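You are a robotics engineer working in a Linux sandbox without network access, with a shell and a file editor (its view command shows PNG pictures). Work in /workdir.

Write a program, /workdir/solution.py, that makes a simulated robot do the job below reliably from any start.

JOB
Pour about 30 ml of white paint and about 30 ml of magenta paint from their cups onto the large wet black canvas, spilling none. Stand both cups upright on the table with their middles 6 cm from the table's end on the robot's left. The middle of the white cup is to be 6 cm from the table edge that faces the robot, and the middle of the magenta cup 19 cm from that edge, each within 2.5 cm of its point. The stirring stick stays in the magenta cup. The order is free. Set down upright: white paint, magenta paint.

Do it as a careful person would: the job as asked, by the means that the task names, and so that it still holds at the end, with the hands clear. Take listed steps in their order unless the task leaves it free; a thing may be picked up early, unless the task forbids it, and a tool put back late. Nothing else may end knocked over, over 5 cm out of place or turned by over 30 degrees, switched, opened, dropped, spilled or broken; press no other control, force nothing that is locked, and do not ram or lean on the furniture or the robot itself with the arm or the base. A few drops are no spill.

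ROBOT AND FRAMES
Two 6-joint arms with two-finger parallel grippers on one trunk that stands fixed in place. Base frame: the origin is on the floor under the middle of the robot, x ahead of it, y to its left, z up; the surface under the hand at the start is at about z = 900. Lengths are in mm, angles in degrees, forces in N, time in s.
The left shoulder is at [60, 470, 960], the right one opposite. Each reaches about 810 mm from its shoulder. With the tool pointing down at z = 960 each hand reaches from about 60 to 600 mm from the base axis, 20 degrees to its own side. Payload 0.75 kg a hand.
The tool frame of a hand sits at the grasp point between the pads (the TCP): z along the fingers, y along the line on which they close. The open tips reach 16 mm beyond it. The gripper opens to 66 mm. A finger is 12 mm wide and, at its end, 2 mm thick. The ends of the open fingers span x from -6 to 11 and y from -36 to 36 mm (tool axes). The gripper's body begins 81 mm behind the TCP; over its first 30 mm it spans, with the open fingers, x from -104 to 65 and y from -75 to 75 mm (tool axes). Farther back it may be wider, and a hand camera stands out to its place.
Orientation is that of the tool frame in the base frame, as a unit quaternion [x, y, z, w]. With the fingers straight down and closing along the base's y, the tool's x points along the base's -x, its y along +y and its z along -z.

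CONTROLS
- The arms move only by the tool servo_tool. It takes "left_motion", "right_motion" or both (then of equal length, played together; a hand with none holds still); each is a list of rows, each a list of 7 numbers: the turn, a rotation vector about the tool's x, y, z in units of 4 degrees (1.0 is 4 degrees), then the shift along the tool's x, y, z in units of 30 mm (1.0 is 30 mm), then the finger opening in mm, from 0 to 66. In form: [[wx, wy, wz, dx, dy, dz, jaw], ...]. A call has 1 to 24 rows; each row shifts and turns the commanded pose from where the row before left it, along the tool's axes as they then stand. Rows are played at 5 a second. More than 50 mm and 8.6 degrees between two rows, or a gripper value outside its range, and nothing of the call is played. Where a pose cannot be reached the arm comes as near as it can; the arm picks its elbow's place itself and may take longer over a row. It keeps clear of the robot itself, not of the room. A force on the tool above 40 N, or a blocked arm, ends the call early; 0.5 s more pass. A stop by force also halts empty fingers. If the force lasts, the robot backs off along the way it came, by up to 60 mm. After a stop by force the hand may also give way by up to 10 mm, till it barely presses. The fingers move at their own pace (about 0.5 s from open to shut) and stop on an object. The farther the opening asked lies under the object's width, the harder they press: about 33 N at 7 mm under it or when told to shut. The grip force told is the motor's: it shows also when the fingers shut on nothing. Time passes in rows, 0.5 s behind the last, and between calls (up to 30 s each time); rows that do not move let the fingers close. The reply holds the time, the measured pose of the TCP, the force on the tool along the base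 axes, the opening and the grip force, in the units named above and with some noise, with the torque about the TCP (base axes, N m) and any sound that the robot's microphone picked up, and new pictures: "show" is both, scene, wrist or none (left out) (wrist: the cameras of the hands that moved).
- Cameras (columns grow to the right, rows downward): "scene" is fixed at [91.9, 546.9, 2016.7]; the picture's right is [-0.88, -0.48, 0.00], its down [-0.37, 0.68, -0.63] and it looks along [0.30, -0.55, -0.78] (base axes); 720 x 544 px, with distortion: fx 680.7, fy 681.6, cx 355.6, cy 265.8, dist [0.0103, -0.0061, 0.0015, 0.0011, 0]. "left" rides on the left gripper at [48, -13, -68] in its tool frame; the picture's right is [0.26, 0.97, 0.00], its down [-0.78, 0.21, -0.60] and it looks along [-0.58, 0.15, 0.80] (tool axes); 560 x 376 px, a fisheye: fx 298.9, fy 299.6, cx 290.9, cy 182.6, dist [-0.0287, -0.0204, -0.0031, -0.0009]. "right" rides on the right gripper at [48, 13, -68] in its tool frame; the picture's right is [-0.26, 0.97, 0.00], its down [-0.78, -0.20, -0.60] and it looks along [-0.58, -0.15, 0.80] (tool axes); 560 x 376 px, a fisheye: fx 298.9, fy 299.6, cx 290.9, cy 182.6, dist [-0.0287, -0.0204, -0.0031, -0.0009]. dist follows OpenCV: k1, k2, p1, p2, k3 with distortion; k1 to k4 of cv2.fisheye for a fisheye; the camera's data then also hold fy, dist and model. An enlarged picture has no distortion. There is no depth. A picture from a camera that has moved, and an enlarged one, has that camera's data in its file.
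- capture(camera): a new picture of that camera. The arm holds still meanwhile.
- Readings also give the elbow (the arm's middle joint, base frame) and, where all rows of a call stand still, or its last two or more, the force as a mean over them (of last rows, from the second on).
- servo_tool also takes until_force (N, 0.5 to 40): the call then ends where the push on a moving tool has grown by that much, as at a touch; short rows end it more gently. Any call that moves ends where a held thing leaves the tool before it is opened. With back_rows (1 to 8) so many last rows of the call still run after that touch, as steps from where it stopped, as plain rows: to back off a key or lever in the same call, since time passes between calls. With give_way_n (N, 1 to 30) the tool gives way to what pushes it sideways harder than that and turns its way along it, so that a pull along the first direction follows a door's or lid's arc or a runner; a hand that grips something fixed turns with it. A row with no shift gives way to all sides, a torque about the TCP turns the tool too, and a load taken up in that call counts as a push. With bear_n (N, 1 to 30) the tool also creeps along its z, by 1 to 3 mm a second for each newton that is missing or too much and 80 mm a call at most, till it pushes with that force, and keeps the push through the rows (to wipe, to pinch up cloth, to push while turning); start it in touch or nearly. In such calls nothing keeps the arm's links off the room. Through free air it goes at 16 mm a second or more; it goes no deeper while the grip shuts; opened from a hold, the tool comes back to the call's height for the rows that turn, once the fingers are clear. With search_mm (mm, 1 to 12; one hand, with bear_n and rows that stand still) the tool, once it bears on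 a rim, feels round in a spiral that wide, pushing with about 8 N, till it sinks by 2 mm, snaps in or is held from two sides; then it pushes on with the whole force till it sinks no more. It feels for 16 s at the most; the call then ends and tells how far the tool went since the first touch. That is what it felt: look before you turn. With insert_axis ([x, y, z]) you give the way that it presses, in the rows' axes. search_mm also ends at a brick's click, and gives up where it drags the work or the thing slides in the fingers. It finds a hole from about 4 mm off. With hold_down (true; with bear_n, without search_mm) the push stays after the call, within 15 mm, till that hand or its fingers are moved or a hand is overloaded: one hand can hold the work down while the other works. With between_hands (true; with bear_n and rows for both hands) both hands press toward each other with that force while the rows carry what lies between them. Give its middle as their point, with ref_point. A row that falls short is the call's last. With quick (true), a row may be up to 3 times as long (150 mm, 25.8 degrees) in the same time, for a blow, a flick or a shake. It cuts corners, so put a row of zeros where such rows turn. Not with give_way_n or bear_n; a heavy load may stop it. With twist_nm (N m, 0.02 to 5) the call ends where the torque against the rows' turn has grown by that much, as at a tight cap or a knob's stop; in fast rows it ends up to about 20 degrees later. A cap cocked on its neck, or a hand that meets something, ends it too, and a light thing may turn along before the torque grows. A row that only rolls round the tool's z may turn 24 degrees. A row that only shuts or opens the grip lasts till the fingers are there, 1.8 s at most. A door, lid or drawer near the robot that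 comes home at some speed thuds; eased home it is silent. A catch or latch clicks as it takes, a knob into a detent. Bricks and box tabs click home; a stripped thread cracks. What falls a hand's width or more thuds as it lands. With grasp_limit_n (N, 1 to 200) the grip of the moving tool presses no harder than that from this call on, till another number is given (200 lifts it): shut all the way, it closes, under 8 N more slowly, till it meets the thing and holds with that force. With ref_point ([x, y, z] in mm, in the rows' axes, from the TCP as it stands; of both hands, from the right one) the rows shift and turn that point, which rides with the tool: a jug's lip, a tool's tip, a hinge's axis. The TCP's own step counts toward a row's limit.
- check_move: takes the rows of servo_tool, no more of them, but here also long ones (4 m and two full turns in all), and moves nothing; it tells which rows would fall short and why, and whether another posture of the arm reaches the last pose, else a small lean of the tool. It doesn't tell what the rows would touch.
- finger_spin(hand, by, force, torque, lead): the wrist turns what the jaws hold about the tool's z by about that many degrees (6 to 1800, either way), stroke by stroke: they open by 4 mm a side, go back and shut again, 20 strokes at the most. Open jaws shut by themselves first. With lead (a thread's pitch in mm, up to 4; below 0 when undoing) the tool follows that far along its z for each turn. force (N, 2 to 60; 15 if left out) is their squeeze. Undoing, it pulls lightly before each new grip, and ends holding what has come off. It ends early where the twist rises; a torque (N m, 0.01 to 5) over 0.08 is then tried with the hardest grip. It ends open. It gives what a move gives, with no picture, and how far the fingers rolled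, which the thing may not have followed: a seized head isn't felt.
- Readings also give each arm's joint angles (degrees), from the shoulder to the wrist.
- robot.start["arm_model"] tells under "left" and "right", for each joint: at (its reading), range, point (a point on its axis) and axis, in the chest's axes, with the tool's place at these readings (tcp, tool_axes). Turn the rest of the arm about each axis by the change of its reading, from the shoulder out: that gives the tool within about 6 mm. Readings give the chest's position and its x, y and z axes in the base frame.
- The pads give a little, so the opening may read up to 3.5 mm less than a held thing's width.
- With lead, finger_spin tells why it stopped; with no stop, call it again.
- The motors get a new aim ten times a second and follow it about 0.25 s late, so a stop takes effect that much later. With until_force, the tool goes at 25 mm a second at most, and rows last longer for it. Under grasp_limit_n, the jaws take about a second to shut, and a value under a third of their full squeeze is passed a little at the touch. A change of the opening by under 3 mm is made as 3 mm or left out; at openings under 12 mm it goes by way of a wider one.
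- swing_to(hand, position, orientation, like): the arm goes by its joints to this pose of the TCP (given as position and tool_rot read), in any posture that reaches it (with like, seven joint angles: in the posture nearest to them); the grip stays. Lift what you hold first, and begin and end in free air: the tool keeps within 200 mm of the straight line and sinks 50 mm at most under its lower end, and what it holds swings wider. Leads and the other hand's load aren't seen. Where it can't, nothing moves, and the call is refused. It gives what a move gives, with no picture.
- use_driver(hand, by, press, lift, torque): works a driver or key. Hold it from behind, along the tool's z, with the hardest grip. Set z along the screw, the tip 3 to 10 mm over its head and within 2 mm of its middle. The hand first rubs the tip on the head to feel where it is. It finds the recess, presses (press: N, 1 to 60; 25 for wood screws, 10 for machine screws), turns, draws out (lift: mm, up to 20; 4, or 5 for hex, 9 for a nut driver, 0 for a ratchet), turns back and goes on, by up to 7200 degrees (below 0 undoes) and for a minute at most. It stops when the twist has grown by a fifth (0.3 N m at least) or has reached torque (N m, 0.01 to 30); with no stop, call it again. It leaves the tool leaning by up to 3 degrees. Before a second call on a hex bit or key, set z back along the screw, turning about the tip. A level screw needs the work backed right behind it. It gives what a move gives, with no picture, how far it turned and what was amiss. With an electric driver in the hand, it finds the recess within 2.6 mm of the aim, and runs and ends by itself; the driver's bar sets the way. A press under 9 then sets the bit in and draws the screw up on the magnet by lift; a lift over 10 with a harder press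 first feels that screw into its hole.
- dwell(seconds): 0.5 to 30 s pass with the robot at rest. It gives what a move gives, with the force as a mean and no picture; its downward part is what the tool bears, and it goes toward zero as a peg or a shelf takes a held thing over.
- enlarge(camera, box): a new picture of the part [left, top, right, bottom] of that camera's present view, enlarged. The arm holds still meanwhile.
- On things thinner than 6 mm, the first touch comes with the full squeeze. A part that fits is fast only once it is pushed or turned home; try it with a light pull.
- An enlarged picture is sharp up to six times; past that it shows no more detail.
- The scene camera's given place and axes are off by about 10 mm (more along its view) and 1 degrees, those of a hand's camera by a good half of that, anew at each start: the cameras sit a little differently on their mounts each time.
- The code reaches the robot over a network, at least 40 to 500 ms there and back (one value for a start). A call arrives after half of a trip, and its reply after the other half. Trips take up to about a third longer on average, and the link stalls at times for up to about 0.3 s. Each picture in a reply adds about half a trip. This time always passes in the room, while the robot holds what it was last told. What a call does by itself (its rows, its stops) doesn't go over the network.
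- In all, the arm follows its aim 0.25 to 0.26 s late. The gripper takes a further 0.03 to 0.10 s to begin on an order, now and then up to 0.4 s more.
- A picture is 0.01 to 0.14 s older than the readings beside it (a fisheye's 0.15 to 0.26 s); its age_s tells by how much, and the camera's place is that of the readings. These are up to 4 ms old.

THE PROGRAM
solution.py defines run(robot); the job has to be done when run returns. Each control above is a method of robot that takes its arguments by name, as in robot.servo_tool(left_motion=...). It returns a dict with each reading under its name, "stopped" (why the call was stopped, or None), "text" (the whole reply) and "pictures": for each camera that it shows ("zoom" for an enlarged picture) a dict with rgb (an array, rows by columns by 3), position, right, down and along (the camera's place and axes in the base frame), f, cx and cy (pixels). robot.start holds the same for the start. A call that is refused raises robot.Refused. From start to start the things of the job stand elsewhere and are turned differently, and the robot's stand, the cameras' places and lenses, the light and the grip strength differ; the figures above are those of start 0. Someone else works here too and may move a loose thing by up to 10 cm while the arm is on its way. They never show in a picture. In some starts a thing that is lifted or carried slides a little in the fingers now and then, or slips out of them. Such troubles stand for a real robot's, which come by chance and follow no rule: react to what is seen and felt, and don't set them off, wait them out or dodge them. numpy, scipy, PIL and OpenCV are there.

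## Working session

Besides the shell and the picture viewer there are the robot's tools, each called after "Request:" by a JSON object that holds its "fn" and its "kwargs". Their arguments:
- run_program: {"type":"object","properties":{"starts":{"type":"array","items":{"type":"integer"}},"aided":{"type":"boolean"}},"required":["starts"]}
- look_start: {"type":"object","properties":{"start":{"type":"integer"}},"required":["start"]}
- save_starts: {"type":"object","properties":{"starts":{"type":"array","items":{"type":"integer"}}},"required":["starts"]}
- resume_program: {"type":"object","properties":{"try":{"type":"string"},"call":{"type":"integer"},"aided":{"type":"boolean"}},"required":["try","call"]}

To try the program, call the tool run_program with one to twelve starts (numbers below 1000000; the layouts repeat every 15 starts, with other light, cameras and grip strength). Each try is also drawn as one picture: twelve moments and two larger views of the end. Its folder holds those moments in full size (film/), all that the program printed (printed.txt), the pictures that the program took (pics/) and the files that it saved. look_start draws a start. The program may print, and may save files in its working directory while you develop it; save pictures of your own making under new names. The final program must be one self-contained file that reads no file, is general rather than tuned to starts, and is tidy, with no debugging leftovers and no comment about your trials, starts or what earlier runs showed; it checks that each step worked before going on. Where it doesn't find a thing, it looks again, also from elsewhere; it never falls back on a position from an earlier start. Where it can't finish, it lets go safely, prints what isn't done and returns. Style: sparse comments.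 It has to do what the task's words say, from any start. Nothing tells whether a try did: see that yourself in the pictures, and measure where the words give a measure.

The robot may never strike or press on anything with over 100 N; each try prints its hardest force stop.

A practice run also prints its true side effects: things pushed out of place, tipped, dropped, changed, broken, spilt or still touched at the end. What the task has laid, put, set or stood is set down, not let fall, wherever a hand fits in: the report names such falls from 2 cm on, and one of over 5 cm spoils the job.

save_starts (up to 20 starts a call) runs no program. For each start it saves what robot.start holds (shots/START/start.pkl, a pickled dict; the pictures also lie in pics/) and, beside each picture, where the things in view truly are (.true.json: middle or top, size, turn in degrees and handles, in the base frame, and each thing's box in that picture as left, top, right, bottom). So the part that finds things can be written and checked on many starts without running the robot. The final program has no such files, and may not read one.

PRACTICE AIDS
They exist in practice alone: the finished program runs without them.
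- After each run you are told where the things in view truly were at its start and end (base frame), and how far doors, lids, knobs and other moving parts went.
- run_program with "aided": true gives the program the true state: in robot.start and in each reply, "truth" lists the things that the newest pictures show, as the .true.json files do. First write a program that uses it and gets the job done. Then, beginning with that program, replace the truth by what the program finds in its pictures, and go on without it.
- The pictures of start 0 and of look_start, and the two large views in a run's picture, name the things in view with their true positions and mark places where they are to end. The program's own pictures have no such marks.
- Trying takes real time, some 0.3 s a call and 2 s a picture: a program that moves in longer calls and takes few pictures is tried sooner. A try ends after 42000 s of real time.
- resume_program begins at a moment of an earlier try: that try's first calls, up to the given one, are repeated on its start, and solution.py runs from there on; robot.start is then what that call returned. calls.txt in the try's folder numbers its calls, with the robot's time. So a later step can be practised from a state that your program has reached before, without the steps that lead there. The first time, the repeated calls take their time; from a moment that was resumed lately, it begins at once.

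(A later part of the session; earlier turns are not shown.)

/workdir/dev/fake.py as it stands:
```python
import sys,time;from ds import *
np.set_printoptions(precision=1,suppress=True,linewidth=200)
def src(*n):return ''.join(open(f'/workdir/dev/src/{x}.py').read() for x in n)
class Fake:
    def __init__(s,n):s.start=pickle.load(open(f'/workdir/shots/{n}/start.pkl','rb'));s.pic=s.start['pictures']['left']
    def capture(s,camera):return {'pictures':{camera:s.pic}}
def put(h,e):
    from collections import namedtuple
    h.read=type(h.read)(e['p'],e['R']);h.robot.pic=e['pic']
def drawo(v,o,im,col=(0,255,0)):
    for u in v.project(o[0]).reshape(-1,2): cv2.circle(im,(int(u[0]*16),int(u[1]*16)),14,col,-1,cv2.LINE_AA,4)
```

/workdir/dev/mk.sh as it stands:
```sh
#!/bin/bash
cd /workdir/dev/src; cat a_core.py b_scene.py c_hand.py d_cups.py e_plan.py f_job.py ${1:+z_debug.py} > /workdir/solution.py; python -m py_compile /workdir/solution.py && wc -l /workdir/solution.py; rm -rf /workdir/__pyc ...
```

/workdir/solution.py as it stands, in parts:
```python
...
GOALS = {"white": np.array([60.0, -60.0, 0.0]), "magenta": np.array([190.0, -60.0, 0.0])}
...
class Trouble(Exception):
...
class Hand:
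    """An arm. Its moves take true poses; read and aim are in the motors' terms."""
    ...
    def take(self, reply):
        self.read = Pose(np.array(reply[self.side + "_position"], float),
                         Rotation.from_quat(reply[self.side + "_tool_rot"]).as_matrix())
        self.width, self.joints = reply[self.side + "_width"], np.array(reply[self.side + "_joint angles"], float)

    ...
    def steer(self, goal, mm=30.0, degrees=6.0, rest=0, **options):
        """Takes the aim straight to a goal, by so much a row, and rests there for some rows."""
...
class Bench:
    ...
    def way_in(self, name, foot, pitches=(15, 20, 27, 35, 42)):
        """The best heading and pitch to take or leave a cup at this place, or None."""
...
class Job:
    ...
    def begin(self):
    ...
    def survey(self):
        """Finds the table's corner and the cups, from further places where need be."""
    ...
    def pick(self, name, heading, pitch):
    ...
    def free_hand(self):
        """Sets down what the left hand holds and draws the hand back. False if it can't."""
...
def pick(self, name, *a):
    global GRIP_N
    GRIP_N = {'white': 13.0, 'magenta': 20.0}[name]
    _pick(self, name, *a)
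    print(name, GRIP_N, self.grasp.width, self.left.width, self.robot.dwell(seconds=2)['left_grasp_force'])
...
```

```bash
cd /workdir/dev; cat src/f_job.py src/z_debug.py
```

```text
# ---------------------------------------------------------------- watching the paint

def volume(shape, level):
    """The ml in an upright cup."""
    z = np.linspace(1.5, level, 100)
    return np.mean(np.pi * (wall_radius(shape, z) - 0.5) ** 2) * np.ptp(z) / 1000


def capacity(shape, tilt):
    """The ml that a cup keeps at this tilt."""
    z = np.linspace(1.5, shape.height, 200)
    r = wall_radius(shape, z) - 0.5
    x = np.clip((r[-1] - (shape.height - z) / np.tan(np.radians(tilt))) / r, -1, 1)
    return np.mean(r * r * (np.arccos(x) - x * np.sqrt(1 - x * x))) * np.ptp(z) / 1000


def brim_tilt(shape, ml):
    return brentq(lambda tilt: capacity(shape, tilt) - np.clip(ml, 2, 200), 5, 89.9)


def paint_map(view, name):
    """Over 1 where a picture has that paint's colour."""
    colours = view.rgb / np.percentile(view.rgb.max(axis=2), 98)
    return colours.min(axis=2) / 0.25 if name == "white" else colours @ np.float32([1, -2, 1]) / 0.3


def face_cup(sight, error, foot, name, search):
    """The error of a hand whose camera looks at a cup, searched for so many mm, and how well the cup shows."""
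    start, shape = sight(error), SHAPES[name]
    painted = (paint_map(start, name) > 1).astype(np.float32)
    wall = front_wall(start.eye, foot, shape, (8, 18, 28))

    def model(e):
        return [(sight(e), cup_outline(sight(e).eye, foot, shape), 0)]

    def rate(view, shifts=np.zeros((1, 3)), faint=0.03):
        coloured = view.sample(painted, view.project(wall - shifts[:, None])).mean(axis=1) > 0.55
        return view.match(placed(cup_outline(view.eye, foot, shape), np.eye(3), -shifts), 0, faint) * coloured

    shifts = lattice(spread(search, search / 20), spread(search, search / 20), spread(search, search / 5)) @ start.axes
    blur = start.focal[0] / np.linalg.norm(foot - start.eye) * search / 30
    fits = [align(model, error + np.r_[0, 0, 0, shift], np.array([3.5, 3.5, 3.5, 15, 15, 15]),
                  [4 * blur, 3 * blur, 2 * blur, 3, 3], error)
            for shift in itertools.islice(peaks(shifts, rate(start.blurred(blur), shifts, 0.06), 0, search / 5), 5)]
    return max(((e, rate(sight(e))[0]) for e in fits), key=lambda fit: fit[1], default=(error, 0))


def paint_level(view, foot, name):
    """The height at which the paint meets the cup's near wall, or None.

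    Both walls are coated to above the paint. White paint is brighter than its coat; magenta has a bright rim.
    """
    step, around = 0.25, np.arange(-35, 55, 0.5)
    heights = np.arange(0, 70, step)
    wall = [arc(foot + z * UP, wall_radius(SHAPES[name], z), bearing(view.eye - foot) + around)[0] for z in heights]
    shade = np.log(view.sample(view.rgb, view.project(wall)) + 8)[..., 1:].mean(axis=2)
    shade = cv2.GaussianBlur(shade, (0, 0), sigmaX=4, sigmaY=1.5)
    below, above = np.roll(shade, 5, axis=0), np.roll(shade, -5, axis=0)
    mark, lowest, highest = (below - above, 12, 56) if name == "white" else (1.5 * shade - above - below / 2, 6, 62)
    rows = np.flatnonzero((heights > lowest) & (heights < highest))
    lines = [np.take_along_axis(mark, rows[:, None] + np.rint(slant * np.sin(np.radians(around)) / step).astype(int), 0)
             for slant in spread(3, 0.5)]
    score = np.percentile(lines, [30, 45, 60], axis=2).mean(axis=0).max(axis=0)
    score -= np.median(score)
    levels = list(peaks(heights[rows, None], score, max(0.025, 0.6 * score.max()), 4))
    return min(levels)[0] if levels and min(levels)[0] < highest - 2 else None


class Watch:
    """The right hand's camera on the held cup, and on the spot where its paint is to land."""
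    HEADINGS, HALF, STEP = (88, 66, 102, 77), 130.0, 1.25

    def __init__(self, hand):
        self.hand, self.oriented = hand, False
        self.name = self.spot = self.sight = self.before = self.hidden = None

    def look_from(self, post, cup):
        """Takes the hand there, and notes how much of the spot is hidden by glare or older paint."""
        hand = self.hand
        for _ in range(2):
            hand.move(backed(post, 0, 20), rest=1)
            hand.settle(post, 12)
            hand.steer(hand.aim, rest=3)
            self.sight, expected = hand.sight(hand.picture()), hand.pose.position
            _, error, shows = self.find_cup(cup, 140, 30 if self.oriented else 60)
            if shows > 0.4:
                hand.error, self.oriented = error, True
            if np.linalg.norm(hand.pose.position - expected) < 18:
                break
        paint, places = self.chart()
        self.hidden = np.mean(paint[apart(places, self.spot) < 45] > 1) if self.oriented else 1.0

    def take_post(self, name, cup, spot):
        """Sets the hand where it sees the cup, and the most of the spot."""
        self.name, self.spot, self.before = name, spot, None
        posts = [Pose(cup.middle - 220 * level_way(heading) + 15 * level_way(heading - 90) + 35 * UP, facing(heading, -4))
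                 for heading in self.HEADINGS]
        posts, flaws = [post for post in posts if self.hand.reaches([post])] or posts[1:2], []
        for post in posts:
            self.look_from(post, cup)
            if self.hidden < 0.02:
                return
            flaws.append(self.hidden)
        self.look_from(posts[np.argmin(flaws)], cup)
        if self.hidden > 0.6:
            raise Trouble(f"the right hand's camera gets no view of where the {self.name} paint would land")

    def find_cup(self, cup, half, search):
        """Enlarges the held cup. Gives that view, the hand's error by it, and how well the cup shows."""
        hand, view = self.hand, self.sight(self.hand.error)
        corner = np.clip(view.project(cup.middle) - half, 0, np.array(view.usable.shape[::-1]) - 2 * half).astype(int)
        reply = hand.robot.enlarge(camera=hand.side, box=[*corner.tolist(), *(corner + 2 * half).tolist()])
        sight = hand.sight(reply["pictures"]["zoom"])
        error, shows = face_cup(sight, hand.error, cup.foot, self.name, search)
        return sight(error), error, shows

    def contents(self, cup):
        """The ml in the held cup, or None."""
        shape = SHAPES[self.name]
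        for half, search in ((85, 20), (120, 40)):
            view, _, shows = self.find_cup(cup, half, search)
            level = shows > 0.53 and paint_level(view, cup.foot, self.name)
            if level:
                lean = cup.axis @ level_way(bearing(view.eye - cup.foot))
                return volume(shape, level - lean * wall_radius(shape, level))
        return None

    def chart(self):
        """The canvas round the spot from above: over 1 where it looks like paint or is hidden. Also the places."""
        view = self.sight(self.hand.error)
        paint = np.where(view.usable > 0, paint_map(view, self.name), np.float32(2))
        return view.from_above(paint, self.spot, self.HALF, self.STEP)

    def puddle(self, radius):
        """The area of the paint that has landed near the spot since the first call."""
        self.sight = self.hand.sight(self.hand.picture())
        paint, places = self.chart()
        if self.before is None:
            self.before = cv2.dilate(paint, np.ones((5, 5)))
        fresh = cv2.morphologyEx((paint - self.before > 1).astype(np.uint8), cv2.MORPH_OPEN, np.ones((3, 3)))
        # The cup itself shows beyond the spot.
        middle = self.spot - 15 * level_way(bearing(self.hand.pose.axes[:, 2]))
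        return fresh[apart(places, middle) < radius].sum() * self.STEP ** 2


# ---------------------------------------------------------------- the job

# Where the left hand looks from: offset from the table's corner, heading and pitch.
LOOKOUTS = [((100, 220, 260), -80, 17), ((250, 250, 170), -80, 15), ((150, 250, 190), -90, 12),
            ((220, 170, 270), -85, 25), ((130, 110, 290), -80, 30)]
GRIP_N = 8.0
# No paint runs below the first tilt, and the cups are not tipped beyond the second.
DRY_TILT, STEEPEST = 44.0, 83.0
# Thick paint runs only once the cup is about this many degrees past the brim.
RUN_LAG = 3.0
# The degrees by which that lag grows in a pour, and the square mm that a ml covers.
DRAG, AREA_PER_ML = {"white": 0.2, "magenta": 1.0}, {"white": 280.0, "magenta": 335.0}
ENOUGH_ML = 25.0
Grasp = namedtuple("Grasp", "name foot heading pitch height upward width")
HeldCup = namedtuple("HeldCup", "foot middle axis")


class Job:
    def __init__(self, robot):
        self.robot = robot
        self.left, self.right = Hand(robot, "left"), Hand(robot, "right")
        self.watch = Watch(self.right)
        self.scene, self.bench, self.grasp, self.among_cups = None, None, None, False
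        self.poured, self.pending = dict.fromkeys(GOALS, 0.0), set(GOALS)

    def overlook(self):
        return read_scene(self.robot.capture(camera="scene")["pictures"]["scene"], self.scene)

    def rest(self, hand):
        side = np.sign(hand.shoulder[1])
        hand.move(Pose(np.array([400.0, 420.0 * side, 1180.0]), facing(-80 * side, 70)), mm=40, degrees=8)

    def begin(self):
        self.scene = self.overlook()
        for hand in (self.left, self.right):
            self.rest(hand)
            self.scene = self.scene or self.overlook()
        if not self.scene:
            raise Trouble("the table and the canvas were not found")
        self.bench = Bench(self.left, self.scene.corner, self.scene.canvas)

    def survey(self):
        """Finds the table's corner and the cups, from further places where need be."""
        left, bench = self.left, self.bench
        bench.cups = {}
        for offset, heading, pitch in LOOKOUTS:
            pose = Pose(bench.corner + offset, facing(heading, pitch))
            left.move(pose, mm=40, degrees=8, rest=1)
            left.settle(pose, 25)
            sight = left.look()
            error = find_table_end(sight, bench.corner)
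            if error is None:
                continue
            bench.tint = table_tint(sight(error), bench.corner)
            cups = spot_cups(sight(error), bench.corner, bench.tint)
            left.error, cups, shows = fit_cups(sight, [error], left.error, left.doubt, bench.corner, cups, 40)
            bench.cups.update({name: foot for name, foot in cups.items()
                               if shows[name] > 0.43 and paint_in(sight(left.error), foot, bench.tint) == name})
            if all(name in bench.cups for name in GOALS):
                return

    def look_closely(self, name):
        left, bench, sight = self.left, self.bench, self.left.look()
        near = {other: foot for other, foot in bench.cups.items() if other in GOALS and apart(foot, bench.cups[name]) < 170}
        guesses = [left.error, *guess_errors(sight, left.error, bench.corner, near, name, bench.tint)]
        error, cups, shows = fit_cups(sight, guesses, left.error, left.doubt, bench.corner, near, 6)
        if shows[name] < 0.36 or shows["table"] < 0.2 or paint_in(sight(error), cups[name], bench.tint) != name:
            raise Trouble(f"the {name} cup is not where it was")
        left.error, left.doubt, bench.cups[name] = error, np.array([2, 2, 2, 8, 8, 5]), cups[name]

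    def pick(self, name, heading, pitch):
        left, cups = self.left, self.bench.cups

        def grasp():
            return holding(cups[name], heading, pitch)

        left.move(backed(self.bench.entry(grasp()), 20, 30))
        self.among_cups = True
        left.move(backed(grasp(), 135, 25), rest=1)
        left.settle(backed(grasp(), 135, 25), 12)
        self.look_closely(name)
        for _ in range(4):
            left.nudge(backed(grasp(), 72), mm=20, rest=2)
            self.look_closely(name)
            if abs((grasp().position - left.pose.position) @ grasp().axes[:, 1]) < 8:
                break
        for back in (48, 28, 0):
            left.nudge(backed(grasp(), back), mm=10, rest=1)
        left.grip(0, grasp_limit_n=GRIP_N)
        height = left.pose.position[2] - TABLE_Z
        if abs(left.width + 2 - 2 * wall_radius(SHAPES[name], height)) > 5:
            raise Trouble(f"the fingers missed the {name} cup")
        self.grasp = Grasp(name, cups[name], heading, pitch, height, left.pose.axes.T @ UP, left.width)
        left.steer(backed(left.aim, 0, 100), mm=12)
        self.check_grip()
        left.move(overhead(grasp()), mm=20)
        self.check_grip()

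    def holds(self):
        return self.grasp is not None and self.left.width > self.grasp.width - 12

    def check_grip(self):
        if not self.holds():
            raise Trouble("the cup has left the fingers")

    def held_height(self):
        """How high the fingers are on the cup, which gets wider as it slides down."""
        shape = SHAPES[self.grasp.name]
        slid = (self.left.width - self.grasp.width) / 2 * shape.height / (shape.top - shape.foot)
        return self.grasp.height + np.clip(slid - 1, 0, 30)

    def cup_axis(self):
        return self.left.pose.axes @ self.grasp.upward

    def tilt(self):
        return np.degrees(np.arccos(min(self.cup_axis()[2], 1)))

    def tip_by(self, degrees_more, **how):
        self.left.steer(tipped(self.left.aim, bearing(self.cup_axis()), degrees_more), **how)
        self.check_grip()

    def show(self, plan):
        """Holds the cup upright before the right hand's camera, till its paint lies level."""
        left = self.left
        if self.tilt() > 20:
            self.tip_by(30 - self.tilt(), degrees=4, rest=8)
            left.nudge(backed(plan.shown, 0, 10), mm=15, degrees=3, rest=1)
        else:
            left.move(backed(plan.shown, 0, 35), mm=15, rest=1)
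        left.settle(plan.shown, 15)
        left.nudge(plan.shown, 0.7, rest=20)
        self.check_grip()
        middle = left.pose.position - GRASP_DEPTH * level_way(bearing(left.pose.axes[:, 2]))
        return HeldCup(middle - self.held_height() * UP, middle, self.cup_axis())

    def tip(self, plan, tilt):
        """Brings the cup's lip over the spot, and up to a tilt at which nothing runs yet."""
        pose = tipped(plan.pose, plan.toward, min(40, tilt - 4))
        self.left.nudge(backed(pose, 0, 12), mm=15, degrees=3, rest=1)
        self.left.settle(pose, 10)
        self.tip_by(tilt - self.tilt() - 1, degrees=2, rest=3)

    def let_run(self, tilt):
        """Tilts slowly this far, and waits for the paint to stop running."""
        tilt = min(tilt, STEEPEST)
        for _ in range(8):
            if self.tilt() < tilt - 0.3:
                self.tip_by(min(tilt - self.tilt(), 4), degrees=0.2, rest=2)
        self.left.steer(self.left.aim, rest=23)

    def find_onset(self, brim):
        """Tilts by steps, fine ones near the brim, till paint lands. Gives the tilt at which it began, or None."""
        first, last = (brim - 3, brim + 8) if brim else (DRY_TILT, 75)
        self.watch.puddle(65)
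        for _ in range(40):
            step = np.clip(first - self.tilt(), 1, 3)
            self.tip_by(step, degrees=1.5, rest=7)
            area = self.watch.puddle(65)
            if area > 40:
                return self.tilt() - min(area / 900, step + 0.2)
            if self.tilt() > min(last, STEEPEST):
                break
        return None

    def plan_pouring(self, name):
        self.rest(self.right)
        bench, now = self.bench, self.overlook()
        if now and apart(now.canvas.middle, bench.canvas.middle) > 20:
            bench.canvas = now.canvas
        return bench.plan_pouring(name, self.grasp.pitch)

    def pour(self, name):
        """Tilts the cup past the onset by as much as holds the amount, and tops up if too little has gone."""
        shape, watch, plan = SHAPES[name], self.watch, self.plan_pouring(name)
        self.bench.puddles.append(plan.spot)
        if not watch.oriented:
            self.right.error[3:] = self.left.error[3:]
        self.left.move(overhead(plan.shown), mm=20, degrees=3)
        cup = self.show(plan)
        watch.take_post(name, cup, plan.spot)
        seen = watch.contents(cup)
        self.tip(plan, DRY_TILT)
        onset = self.find_onset(seen and brim_tilt(shape, seen))
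        if seen and onset and onset < brim_tilt(shape, seen) - 4:
            seen = None
        earlier, due = self.poured[name], AMOUNT_ML - self.poured[name]
        full = seen or capacity(shape, (onset or self.tilt()) - RUN_LAG)
        lag = onset - brim_tilt(shape, full) + DRAG[name] if onset else RUN_LAG
        tilt = brim_tilt(shape, full - due) + lag if onset else self.tilt()
        for top_up in range(3):
            if top_up:
                self.tip(plan, tilt - 2)
                tilt = brim_tilt(shape, full - due + 1) + lag
            try:
                self.let_run(tilt)
            finally:
                tilt = self.tilt()
                tipped_out = full - capacity(shape, tilt - lag)
                self.poured[name] = max(self.poured[name], earlier + tipped_out)
            cup = self.show(plan)
            kept, area = seen and watch.contents(cup), watch.puddle(110)
            # The level, the puddle and the tilt each tell what has gone, and any one of them may mislead.
            signs = [full - kept] if kept and kept < full + 4 else []
            if watch.hidden < 0.2:
                signs.append(area / AREA_PER_ML[name])
            if onset or not signs:
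                signs.append(tipped_out)
            gone = np.median(signs)
            self.poured[name], lag = earlier + gone, tilt - brim_tilt(shape, full - gone)
            if self.poured[name] > ENOUGH_ML:
                break
        self.pending.discard(name)

    def put(self, back_home):
        """Stands the held cup as near its goal as there is room, or else where it was."""
        left, grasp = self.left, self.grasp
        if self.tilt() > 20:
            left.steer(tipped(backed(left.aim, 0, 50), bearing(self.cup_axis()), -self.tilt()), degrees=4, rest=5)
        place = None if back_home else self.bench.place_for(grasp.name, grasp.pitch)
        foot, heading = place or (grasp.foot, grasp.heading)
        pose = holding(foot, heading, grasp.pitch, self.held_height())
        left.move(overhead(left.pose), mm=20)
        left.move(overhead(pose), mm=20, degrees=3)
        left.move(backed(pose, 0, 60), mm=15, rest=1)
        self.check_grip()
        pose = holding(foot, heading, grasp.pitch, self.held_height())
        for up in (30, 10, -2, -2, -2, -2):
            if left.pose.position[2] > pose.position[2] + max(up, 1):
                left.nudge(backed(pose, 0, up), mm=6, rest=1)
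        if left.pose.position[2] > pose.position[2] + 12 or apart(left.pose.position, pose.position) > 25:
            raise Trouble(f"the {grasp.name} cup did not come down on the table")
        self.bench.cups[grasp.name] = foot

    def free_hand(self):
        """Sets down what the left hand holds and draws the hand back. False if it can't."""
        left = self.left
        for attempt in range(4):
            if not self.among_cups:
                break
            try:
                if self.holds():
                    self.put(attempt > 1)
                self.grasp = None
                left.grip(OPEN)
                left.steer(backed(left.aim, 50), mm=10)
                left.move(backed(self.bench.entry(left.pose), 0, 30), mm=25)
                self.among_cups = False
            except Trouble as trouble:
                print(trouble)
        return not self.among_cups

    def in_place(self, name, within):
        foot = self.bench.cups.get(name) if self.bench else None
        return foot is not None and apart(foot, self.bench.goal(name)) <= within

    def serve(self):
        """Takes up one cup that needs it, and pours from it if that is due. False if there is none."""
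        if self.bench is None:
            self.begin()
        self.survey()
        for name in GOALS:
            due = name in self.pending and self.poured[name] <= ENOUGH_ML
            if name in self.bench.cups and (due or not self.in_place(name, 15)):
                way = self.bench.way_in(name, self.bench.cups[name])
                if way:
                    self.pick(name, *way)
                    if due and way[1] < 25:
                        self.pour(name)
                    return True
        return False

    def report(self):
        for name in GOALS:
            if self.poured[name] <= ENOUGH_ML:
                print(f"Not done: only {self.poured[name]:.0f} ml of the {name} paint are poured")
            if not self.in_place(name, 25):
                print(f"Not done: the {name} cup is not seen to stand at its place")


def run(robot):
    job = Job(robot)
    for _ in range(8):
        try:
            if not job.serve():
                job.rest(job.right)
                break
        except Trouble as trouble:
            print(trouble)
        if not job.free_hand():
            print("Not done: the left hand could not be freed")
            break
    job.report()


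# ======== development only
import pickle, time
np.set_printoptions(precision=1, suppress=True, linewidth=200)
LOG = []
LEVELS = True
def _log(kind, **kw): LOG.append(dict(kind=kind, **kw))
def _wrap(cls, name, after=None, before=None):
    f = getattr(cls, name)
    def g(self, *a, **k):
        if before: before(self, *a, **k)
        r = f(self, *a, **k)
        if after: after(self, r, *a, **k)
        return r
    setattr(cls, name, g)
def _take(self, r, reply): self.reply = reply
_wrap(Hand, 'take', _take)
def _steer(self, r, goal, *a, **k):
    _log('steer', side=self.side, t=self.reply['clock'], read=tuple(self.read), aim=tuple(self.aim), true=tuple(self.pose), w=self.width, q=self.joints, F=self.reply[self.side + '_force'], g=self.reply[self.side + '_grasp_force'], over=self.overreach(goal), text=self.reply['text'])
    if self.aim is self.read: print('resync', self.side, self.reply['clock'])
_wrap(Hand, 'steer', _steer)
def _pic(self, r): _log('pic', side=self.side, pic=r, read=tuple(self.read), error=self.error.copy(), t=self.reply['clock'])
_wrap(Hand, 'picture', _pic)
_fit = fit_cups
def fit_cups(sight, guesses, error, doubt, corner, cups, play):
    r = _fit(sight, guesses, error, doubt, corner, cups, play); _log('fit', error0=error, corner=corner, cups0=dict(cups), error=r[0], cups=r[1], shows=r[2])
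    return r
def _puddle(self, r, radius):
    J = JOB[0]; _log('puddle', name=self.name, spot=self.spot, area=r, tilt=J.tilt(), t=J.left.reply['clock'], w=J.left.width)
_wrap(Watch, 'puddle', _puddle)
def _sight(self, r, picture, *a): self.raw = picture
_wrap(Hand, 'sight', _sight)
def _find(self, r, cup, half, search):
    _log('find', name=self.name, zoom=self.hand.raw, cup=tuple(cup), read=tuple(self.hand.read), error0=self.hand.error.copy(), error=r[1] if r[2] > .35 else None, shows=r[2], half=half, t=JOB[0].left.reply['clock'])
_wrap(Watch, 'find_cup', _find)
def _contents(self, r, cup): _log('ml', name=self.name, ml=r); print('contents', self.name, r and round(r, 1))
_wrap(Watch, 'contents', _contents)
_wrap(Watch, 'look_from', lambda self, r, post, cup: print('post', round(bearing(post.axes[:, 2])), f'{self.hidden:.3f}', self.hand.error))
_wrap(Job, 'let_run', lambda self, r, tilt: (_log('run', tilt=self.tilt()), print(f'ran to {self.tilt():.1f} of {tilt:.1f} w {self.left.width - self.grasp.width:.1f}')))
def _level(job, name, foot, heading, tag):
    left = job.left; pose = Pose(foot - 140 * level_way(heading) + 60 * UP, facing(heading, 0))
    left.move(pose, rest=1); left.settle(pose, 10)
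    v = left.look()(left.error); u = v.project(foot + 48 * UP); h = 115
    z = job.robot.enlarge(camera='left', box=[int(u[0] - h), int(max(0, u[1] - h)), int(u[0] + h), int(max(0, u[1] - h) + 2 * h)])['pictures']['zoom']
    _log('level', name=name, tag=tag, zoom=z, foot=foot, eye=v.eye, axes=v.axes)
LAST = []
def _before_pick(self, name, heading, pitch):
    print('pick', name, heading, pitch); LAST[:] = [name]
    if LEVELS and self.poured[name] == 0: _level(self, name, self.bench.cups[name], -75, 0)
def _after_pick(self, r, name, *a): _log('held', name=name, grasp=tuple(self.grasp))
_wrap(Job, 'pick', _after_pick, _before_pick)
def _after_free(self, r):
    if LEVELS and r and LAST and self.poured[LAST[0]]: _level(self, LAST[0], self.bench.cups[LAST[0]], -75, 1)
    LAST[:] = []
_wrap(Job, 'free_hand', _after_free)
def _after_pour(self, r, name): print('poured', name, f'{self.poured[name]:.1f}', 'area', [e['area'] for e in LOG if e['kind'] == 'puddle'][-1:])
_wrap(Job, 'pour', _after_pour)
def _onset(self, r, brim): _log('onset', tilt=r); print('onset', r and round(r, 1), 'brim', brim and round(brim, 1))
_wrap(Job, 'find_onset', _onset)
def _spot(self, r, name, pitch): _log('spot', name=name, spot=r.spot, pose=tuple(r.pose), shown=tuple(r.shown), toward=r.toward, canvas=(self.canvas.middle.copy(), self.canvas.axes), corner=self.corner)
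_wrap(Bench, 'plan_pouring', _spot)
JOB = []
_wrap(Job, '__init__', lambda self, r, robot: JOB.append(self))
_run = run
class _Spy:
    def __init__(self, robot): self._r = robot
    def __getattr__(self, k): return getattr(self._r, k)
    def capture(self, **k):
        r = self._r.capture(**k)
        if r.get('truth'): _log('truth', things=[t for t in r['truth'] if 'cup' in t['name'] or 'canvas' in t['name']], t=r.get('clock'))
        return r
def run(robot):
    try: _run(_Spy(robot))
    finally:
        _log('end', scene=robot.capture(camera='scene')['pictures']['scene'], t=JOB[0].left.reply['clock'])
        pickle.dump(LOG, open('log.pkl', 'wb'))
```

Request:
{"fn": "run_program", "kwargs": {"starts": [54,61,63], "aided": true}}

```text
start 54: the program ran to its end; ended at 236 s after 117 calls; force stops 0; side effects: cup white broken; picture: runs/020_start54/film.png
truly, at the start (base frame, mm): white paint cup middle [466.0, 241.0, 948.0], turned 148.0 degrees; large wet canvas middle [604.0, -136.0, 909.0], turned 3.0 degrees; island top middle [929.0, -441.0, 881.0], turned 90.0 degrees; magenta paint cup middle [609.0, 216.0, 947.0], turned 90.0 degrees; white-dipped stirring stick middle [389.0, -489.0, 901.0], turned -75.0 degrees; silicone spatula middle [490.0, -604.0, 907.0], turned -8.0 degrees; magenta-dipped stirring stick middle [614.0, 233.0, 971.0], turned 75.0 degrees
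truly, at the end (base frame, mm): white paint cup middle [474.0, 241.0, 948.0], turned 150.0 degrees; large wet canvas middle [604.0, -136.0, 909.0], turned 3.0 degrees; island top middle [929.0, -441.0, 881.0], turned 90.0 degrees; magenta paint cup middle [609.0, 216.0, 947.0], turned 90.0 degrees; magenta-dipped stirring stick middle [614.0, 233.0, 971.0], turned 75.0 degrees; white-dipped stirring stick middle [389.0, -489.0, 901.0], turned -75.0 degrees; silicone spatula middle [490.0, -604.0, 907.0], turned -8.0 degrees; copper-dipped stirring stick middle [675.0, 183.0, 901.0], turned -174.0 degrees; gold paint cup middle [781.0, 216.0, 948.0], turned 90.0 degrees; navy-dipped stirring stick middle [720.0, -582.0, 971.0], turned -157.0 degrees; gold-dipped stirring stick middle [793.0, 203.0, 971.0], turned -48.0 degrees; measuring jug middle [747.0, -575.0, 962.0], turned -171.0 degrees
truly, parts that move: torch gas knob turns from 0 (shut) to 90 (open) degrees: 0 at the start, 0 to 0 on the way, 0 at the end
the fingers missed the white cup
the fingers missed the white cup
the fingers missed the white cup
the fingers missed the white cup
the fingers missed the white cup
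the fingers missed the white cup
the white cup is not where it was
the fingers missed the white cup
Not done: only 0 ml of the white paint are poured
Not done: the white cup is not seen to stand at its place
Not done: only 0 ml of the magenta paint are poured
Not done: the magenta cup is not seen to stand at its place

start 61: the program ran to its end; ended at 250 s after 115 calls; force stops 0; side effects: cup white broken; picture: runs/020_start61/film.png
truly, at the start (base frame, mm): white paint cup middle [449.0, 122.0, 948.0], turned 23.0 degrees; large wet canvas middle [609.0, -209.0, 925.0], turned 5.0 degrees; island top middle [879.0, -541.0, 881.0], turned 90.0 degrees; magenta paint cup middle [559.0, 116.0, 947.0], turned 90.0 degrees; white-dipped stirring stick middle [339.0, -589.0, 901.0], turned -75.0 degrees; silicone spatula middle [440.0, -704.0, 907.0], turned -8.0 degrees
truly, at the end (base frame, mm): white paint cup middle [441.0, 115.0, 948.0], turned 26.0 degrees; large wet canvas middle [609.0, -209.0, 925.0], turned 5.0 degrees; island top middle [879.0, -541.0, 881.0], turned 90.0 degrees; magenta paint cup middle [559.0, 116.0, 947.0], turned 90.0 degrees; magenta-dipped stirring stick middle [564.0, 133.0, 971.0], turned 75.0 degrees; copper-dipped stirring stick middle [625.0, 83.0, 901.0], turned -174.0 degrees; white-dipped stirring stick middle [339.0, -589.0, 901.0], turned -75.0 degrees; gold paint cup middle [731.0, 116.0, 948.0], turned 90.0 degrees; gold-dipped stirring stick middle [743.0, 103.0, 971.0], turned -48.0 degrees; silicone spatula middle [440.0, -704.0, 907.0], turned -8.0 degrees; navy-dipped stirring stick middle [670.0, -682.0, 971.0], turned -157.0 degrees; measuring jug middle [697.0, -675.0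, 962.0], turned -171.0 degrees
truly, parts that move: torch gas knob turns from 0 (shut) to 90 (open) degrees: 0 at the start, 0 to 0 on the way, 0 at the end
the fingers missed the white cup
the fingers missed the white cup
the fingers missed the white cup
the fingers missed the white cup
the fingers missed the white cup
the fingers missed the white cup
the fingers missed the white cup
the fingers missed the white cup
Not done: only 0 ml of the white paint are poured
Not done: the white cup is not seen to stand at its place
Not done: only 0 ml of the magenta paint are poured
Not done: the magenta cup is not seen to stand at its place

start 63: the program ran to its end; ended at 308 s after 147 calls; force stops 0; side effects: cup magenta broken; cup white broken; picture: runs/020_start63/film.png
truly, at the start (base frame, mm): white paint cup middle [462.0, 138.0, 948.0], turned -26.0 degrees; large wet canvas middle [564.0, -258.0, 925.0], turned 5.0 degrees; island top middle [879.0, -541.0, 881.0], turned 90.0 degrees; magenta paint cup middle [559.0, 116.0, 947.0], turned 90.0 degrees; white-dipped stirring stick middle [339.0, -589.0, 901.0], turned -75.0 degrees; silicone spatula middle [440.0, -704.0, 907.0], turned -8.0 degrees
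truly, at the end (base frame, mm): white paint cup middle [468.0, 134.0, 948.0], turned -21.0 degrees; large wet canvas middle [564.0, -258.0, 925.0], turned 5.0 degrees; island top middle [879.0, -541.0, 881.0], turned 90.0 degrees; magenta paint cup middle [561.0, 116.0, 947.0], turned 91.0 degrees; magenta-dipped stirring stick middle [557.0, 131.0, 970.0], turned 103.0 degrees; copper-dipped stirring stick middle [625.0, 83.0, 901.0], turned -174.0 degrees; white-dipped stirring stick middle [339.0, -589.0, 901.0], turned -75.0 degrees; gold paint cup middle [731.0, 116.0, 948.0], turned 90.0 degrees; gold-dipped stirring stick middle [743.0, 103.0, 971.0], turned -48.0 degrees; silicone spatula middle [440.0, -704.0, 907.0], turned -8.0 degrees; navy-dipped stirring stick middle [670.0, -682.0, 971.0], turned -157.0 degrees; measuring jug middle [697.0, -675.0, 962.0], turned -171.0 degrees
truly, parts that move: torch gas knob turns from 0 (shut) to 90 (open) degrees: 0 at the start, 0 to 0 on the way, 0 at the end; torch igniter button slides from 0 (shut) to 6 (open) mm: -0 at the start, -0 to -0 on the way, -0 at the end
the fingers missed the white cup
the fingers missed the white cup
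the fingers missed the white cup
the fingers missed the white cup
the fingers missed the magenta cup
the fingers missed the white cup
the fingers missed the white cup
the fingers missed the white cup
Not done: only 0 ml of the white paint are poured
Not done: the white cup is not seen to stand at its place
Not done: only 0 ml of the magenta paint are poured
Not done: the magenta cup is not seen to stand at its place
```

```bash
cd /workdir/dev; cat t_scene.py; echo ------; cat t_plan.py; echo -----; cat t_again.py; nproc; ls ../shots | tr '\n' ' '
```

```text
import sys,time;from ds import *
exec(open('src/a_core.py').read()+open('src/b_scene.py').read())
ims=[]
L=[(s,pickle.load(open(f'/workdir/shots/{s}/start.pkl','rb'))['pictures']['scene']) for s in range(20)]
for s,p in L:
    T=truth(s);tb=T['island top']['centre'];c0=np.array([tb[0]-591,tb[1]+729,900])
    t=time.time();c,cv=read_scene(p);t1=time.time()
    tc=T['large wet canvas'];tv=Canvas(*tc['centre'][:2],tc['yaw'])
    def nl(cv):
        C=np.array([[1,1,0],[-1,1,0],[-1,-1,0],[1,-1,0]])*[305,233,0]@cv.axes.T+cv.middle;return C[np.argmax(-C[:,0]+C[:,1])]
    e=nl(cv)-c-(nl(tv)-c0);P=nl(tv)+[220,-100,0]
    f,sc,m=read_scene.last
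    print(s,'corner err',(c-c0)[:2],'near-left err',e[:2],'margin err',round(cv.margin(P-c0+c)-tv.margin(P)),f[0][9:],f[1][9:],np.round(sc[0],2).tolist(),round(sc[1][-1],2),tc['tilt'],f'{t1-t:.1f}s')
    im=p['rgb'].copy()
    for v,o,_ in m:
        for u in v.project(o[0]):cv2.circle(im,(int(u[0]*16),int(u[1]*16)),24,(0,255,0),-1,cv2.LINE_AA,4)
    ims.append(im)
pickle.dump(ims,open('/tmp/ims.pkl','wb'))
------
from fake import *
exec(src('a_core','b_scene','c_hand','d_cups','e_plan','f_job'))
for s in range(15):
    r=Fake(s);h=Hand(r,'left');hr=Hand(r,'right');T=truth(s);tb=T['island top']['centre'];c0=np.array([tb[0]-591,tb[1]+729,900]);tc=T['large wet canvas']
    h.joints=h.joints_for(Pose(c0+[100,220,260],facing(-80,17)),h.joints);hr.joints=hr.joints_for(Pose(np.array([400,-420,1180.]),facing(80,70)),hr.joints)
    lk=''.join('y' if h.reaches([Pose(c0+o,facing(a,b))]) else 'N' for o,a,b in LOOKOUTS)
    b=Bench(h,c0,Canvas(*tc['centre'][:2],tc['yaw']));b.cups={n:at_height(T[n+' paint cup']['centre'],900) for n in GOALS};b.cups['other']=c0+[443,-72,0]
    import pickle;b.canvas.painted=read_scene(pickle.load(open(f'/workdir/shots/{s}/start.pkl','rb'))['pictures']['scene'])[1].painted
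    out=[];t=time.time()
    for n in GOALS:
        w=b.way_in(n,b.cups[n]);spot,shown,P,to=b.plan_pouring(n,w[1]);b.puddles.append(spot);foot,hd=b.place_for(n,w[1])
        posts=''.join('y' if hr.reaches([Pose(shown.position-220*level_way(a)+15*level_way(a-90)+35*UP,facing(a,-4))]) else 'N' for a in Watch.HEADINGS)
        A=overhead(holding(b.cups[n],*w));B=overhead(shown);B=Pose(B.position+max(h.overreach(B),0)*level_way(bearing(h.shoulder-wrist_of(B))),B.axes);C=overhead(holding(foot,hd,w[1]))
        def line(a,c):return [Pose(a.position+(c.position-a.position)*k-40*UP,turn(turn_vector(c.axes@a.axes.T),k)@a.axes) for k in np.linspace(0,1,12)]
        rm=b.room(line(A,B)+line(B,backed(shown,0,10))+line(B,C),n)
        out.append(f"{n[0]} {w[0]:.0f} {spot[:2].round()} m{b.canvas.margin(spot):.0f}/{b.pool_margin(spot):.0f} bare{apart(spot,b.canvas.middle+b.canvas.painted).min():.0f} r{apart(spot,h.shoulder):.0f} h{bearing(P.axes[:,2]):.0f} sh{apart(shown.position,P.position):.0f},{shown.position[2]:.0f} room{rm:.0f} {posts} |");b.cups[n]=foot
    print(s,lk,*out,f'sep {apart(*b.puddles):.0f} {time.time()-t:.1f}s')
-----
from rp import *
from land2 import loadpic
import multiprocessing as mp
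def one(run):
    F=sorted(glob.glob(f'/workdir/runs/{run}/pics/*scene.png'));s=read_scene(loadpic(F[0]));T=truth(int(run.split('start')[1])%15);tb=T['island top']['centre']
    o=f"{run} rel err {(s.canvas.middle-s.corner-np.array(T['large wet canvas']['centre'])+[tb[0]-591,tb[1]+729,0])[:2].round()} later:"
    for f in F[2:6]:
        r=read_scene(loadpic(f),s);o+=' None' if r is None else f" {apart(r.canvas.middle,s.canvas.middle):.0f}"
    return o
if __name__=='__main__':
    cv2.setNumThreads(1)
    with mp.Pool(2) as p:print('\n'.join(p.map(one,sorted(os.path.basename(p) for a in ('014','015','017','018') for p in glob.glob(f'/workdir/runs/{a}*')),1)))
2
0 1 10 11 12 13 14 15 16 17 18 19 2 3 4 5 6 7 8 9 900 901 902 903 904 905 906 907 908 909 910 911 912 913 914 915 916 917 918 919 
```

```bash
cd /workdir/runs; grep -n -i "grasp_limit" 020_start54/calls.txt | cut -c1-400 | head -4; sed -n 1,3p 020_start54/calls.txt | cut -c1-300; cd ../dev; cat t_w.py; python t_w.py 018 2>&1 | cut -c1-250 | head -30
```

```text
1 0.1 s capture
2 4.6 s servo_tool
3 7.9 s servo_tool
from rp import *
import pickle
for run in sorted(os.path.basename(p) for a in sys.argv[1:] for p in glob.glob(f'/workdir/runs/{a}*')):
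    L=pickle.load(open(f'/workdir/runs/{run}/log.pkl','rb'));seq=[];k=0
    for e in L:
        if e['kind']=='steer' and e['side']=='left':
            if e['w']<64.5:seq.append(e)
            elif seq:
                k+=1
                if len(seq)>4:
                    w=[s['w'] for s in seq];p=seq[0]['true'];r=seq[0]['read'];a=seq[0]['aim']
                    print(run[9:],k,f"z {p[0][2]-900:.0f} pitch {-np.degrees(np.arcsin(p[1][2,2])):.1f} roll {np.degrees(p[1][2,1]):.1f} g {seq[0]['g']} {seq[3]['g']} w",*w[:6],'..',min(w),max(w),w[-1])
                seq=[]
54 1 z 46 pitch 15.2 roll -0.3 g 6.2 7.1 w 48.9 48.9 48.9 47.5 47.5 47.5 .. 47.5 48.9 47.5
54 2 z 46 pitch 15.1 roll -0.1 g 5.8 6.0 w 54.5 54.5 53.7 53.2 53.2 53.2 .. 52.9 54.5 52.9
61 1 z 46 pitch 15.0 roll -0.0 g 7.2 6.2 w 49.8 49.6 49.6 49.6 49.6 49.6 .. 49.6 49.8 49.6
61 2 z 44 pitch 15.0 roll 0.1 g 6.5 6.9 w 52.8 52.6 52.6 52.6 52.6 52.6 .. 52.6 52.8 52.6
63 1 z 44 pitch 15.3 roll -0.0 g 6.8 5.7 w 48.8 48.8 48.8 48.8 48.8 48.8 .. 48.8 48.8 48.8
63 2 z 45 pitch 15.1 roll 0.3 g 6.9 6.6 w 52.8 52.8 52.8 52.8 52.8 52.8 .. 52.4 52.8 52.4
64 1 z 45 pitch 15.0 roll 0.1 g 4.9 5.4 w 49.2 49.2 49.2 49.2 49.2 49.2 .. 49.0 49.2 49.0
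64 2 z 45 pitch 14.6 roll 0.0 g 5.8 5.2 w 52.6 52.6 52.6 52.6 52.6 52.6 .. 52.6 52.6 52.6
67 1 z 46 pitch 14.9 roll -0.3 g 6.8 6.8 w 48.9 48.3 48.3 48.3 48.3 48.3 .. 48.3 48.9 48.3
67 2 z 46 pitch 14.9 roll 0.2 g 6.4 8.1 w 53.2 52.7 52.7 52.7 52.7 52.7 .. 52.7 53.2 52.7
```

```bash
cd /workdir/dev; ./mk.sh; cat >> ../solution.py <<'EOF'

GRIP_N = 4.0
class _Done(Exception): pass
def _ramp(self, jaw, **options):
    self.jaw = jaw
    self.steer(self.aim, rest=7, **options)
    if jaw == 0:
        out = [f"4:{self.width}"]; w0 = self.width
        for f in np.arange(5, 14.1, 0.5):
            r = self.robot.servo_tool(left_motion=[[0] * 7] * 4, grasp_limit_n=float(f))
            out.append(f"{f:g}:{r['left_width']}/{r['left_grasp_force']}")
            if 'sound' in r['text'] or 'heard' in r['text']: out.append(r['text'][-120:])
            if r['left_width'] < w0 - 14: break
        print(*out)
        self.take(r)
        raise Trouble('test')
Hand.grip = _ramp
def run(robot):
    job = Job(robot); job.begin(); job.survey()
    for name in GOALS:
        try: job.pick(name, *job.bench.way_in(name, job.bench.cups[name]))
        except Trouble as t: print(name, t)
        job.free_hand()
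EOF
```

```text
1172 /workdir/solution.py
```

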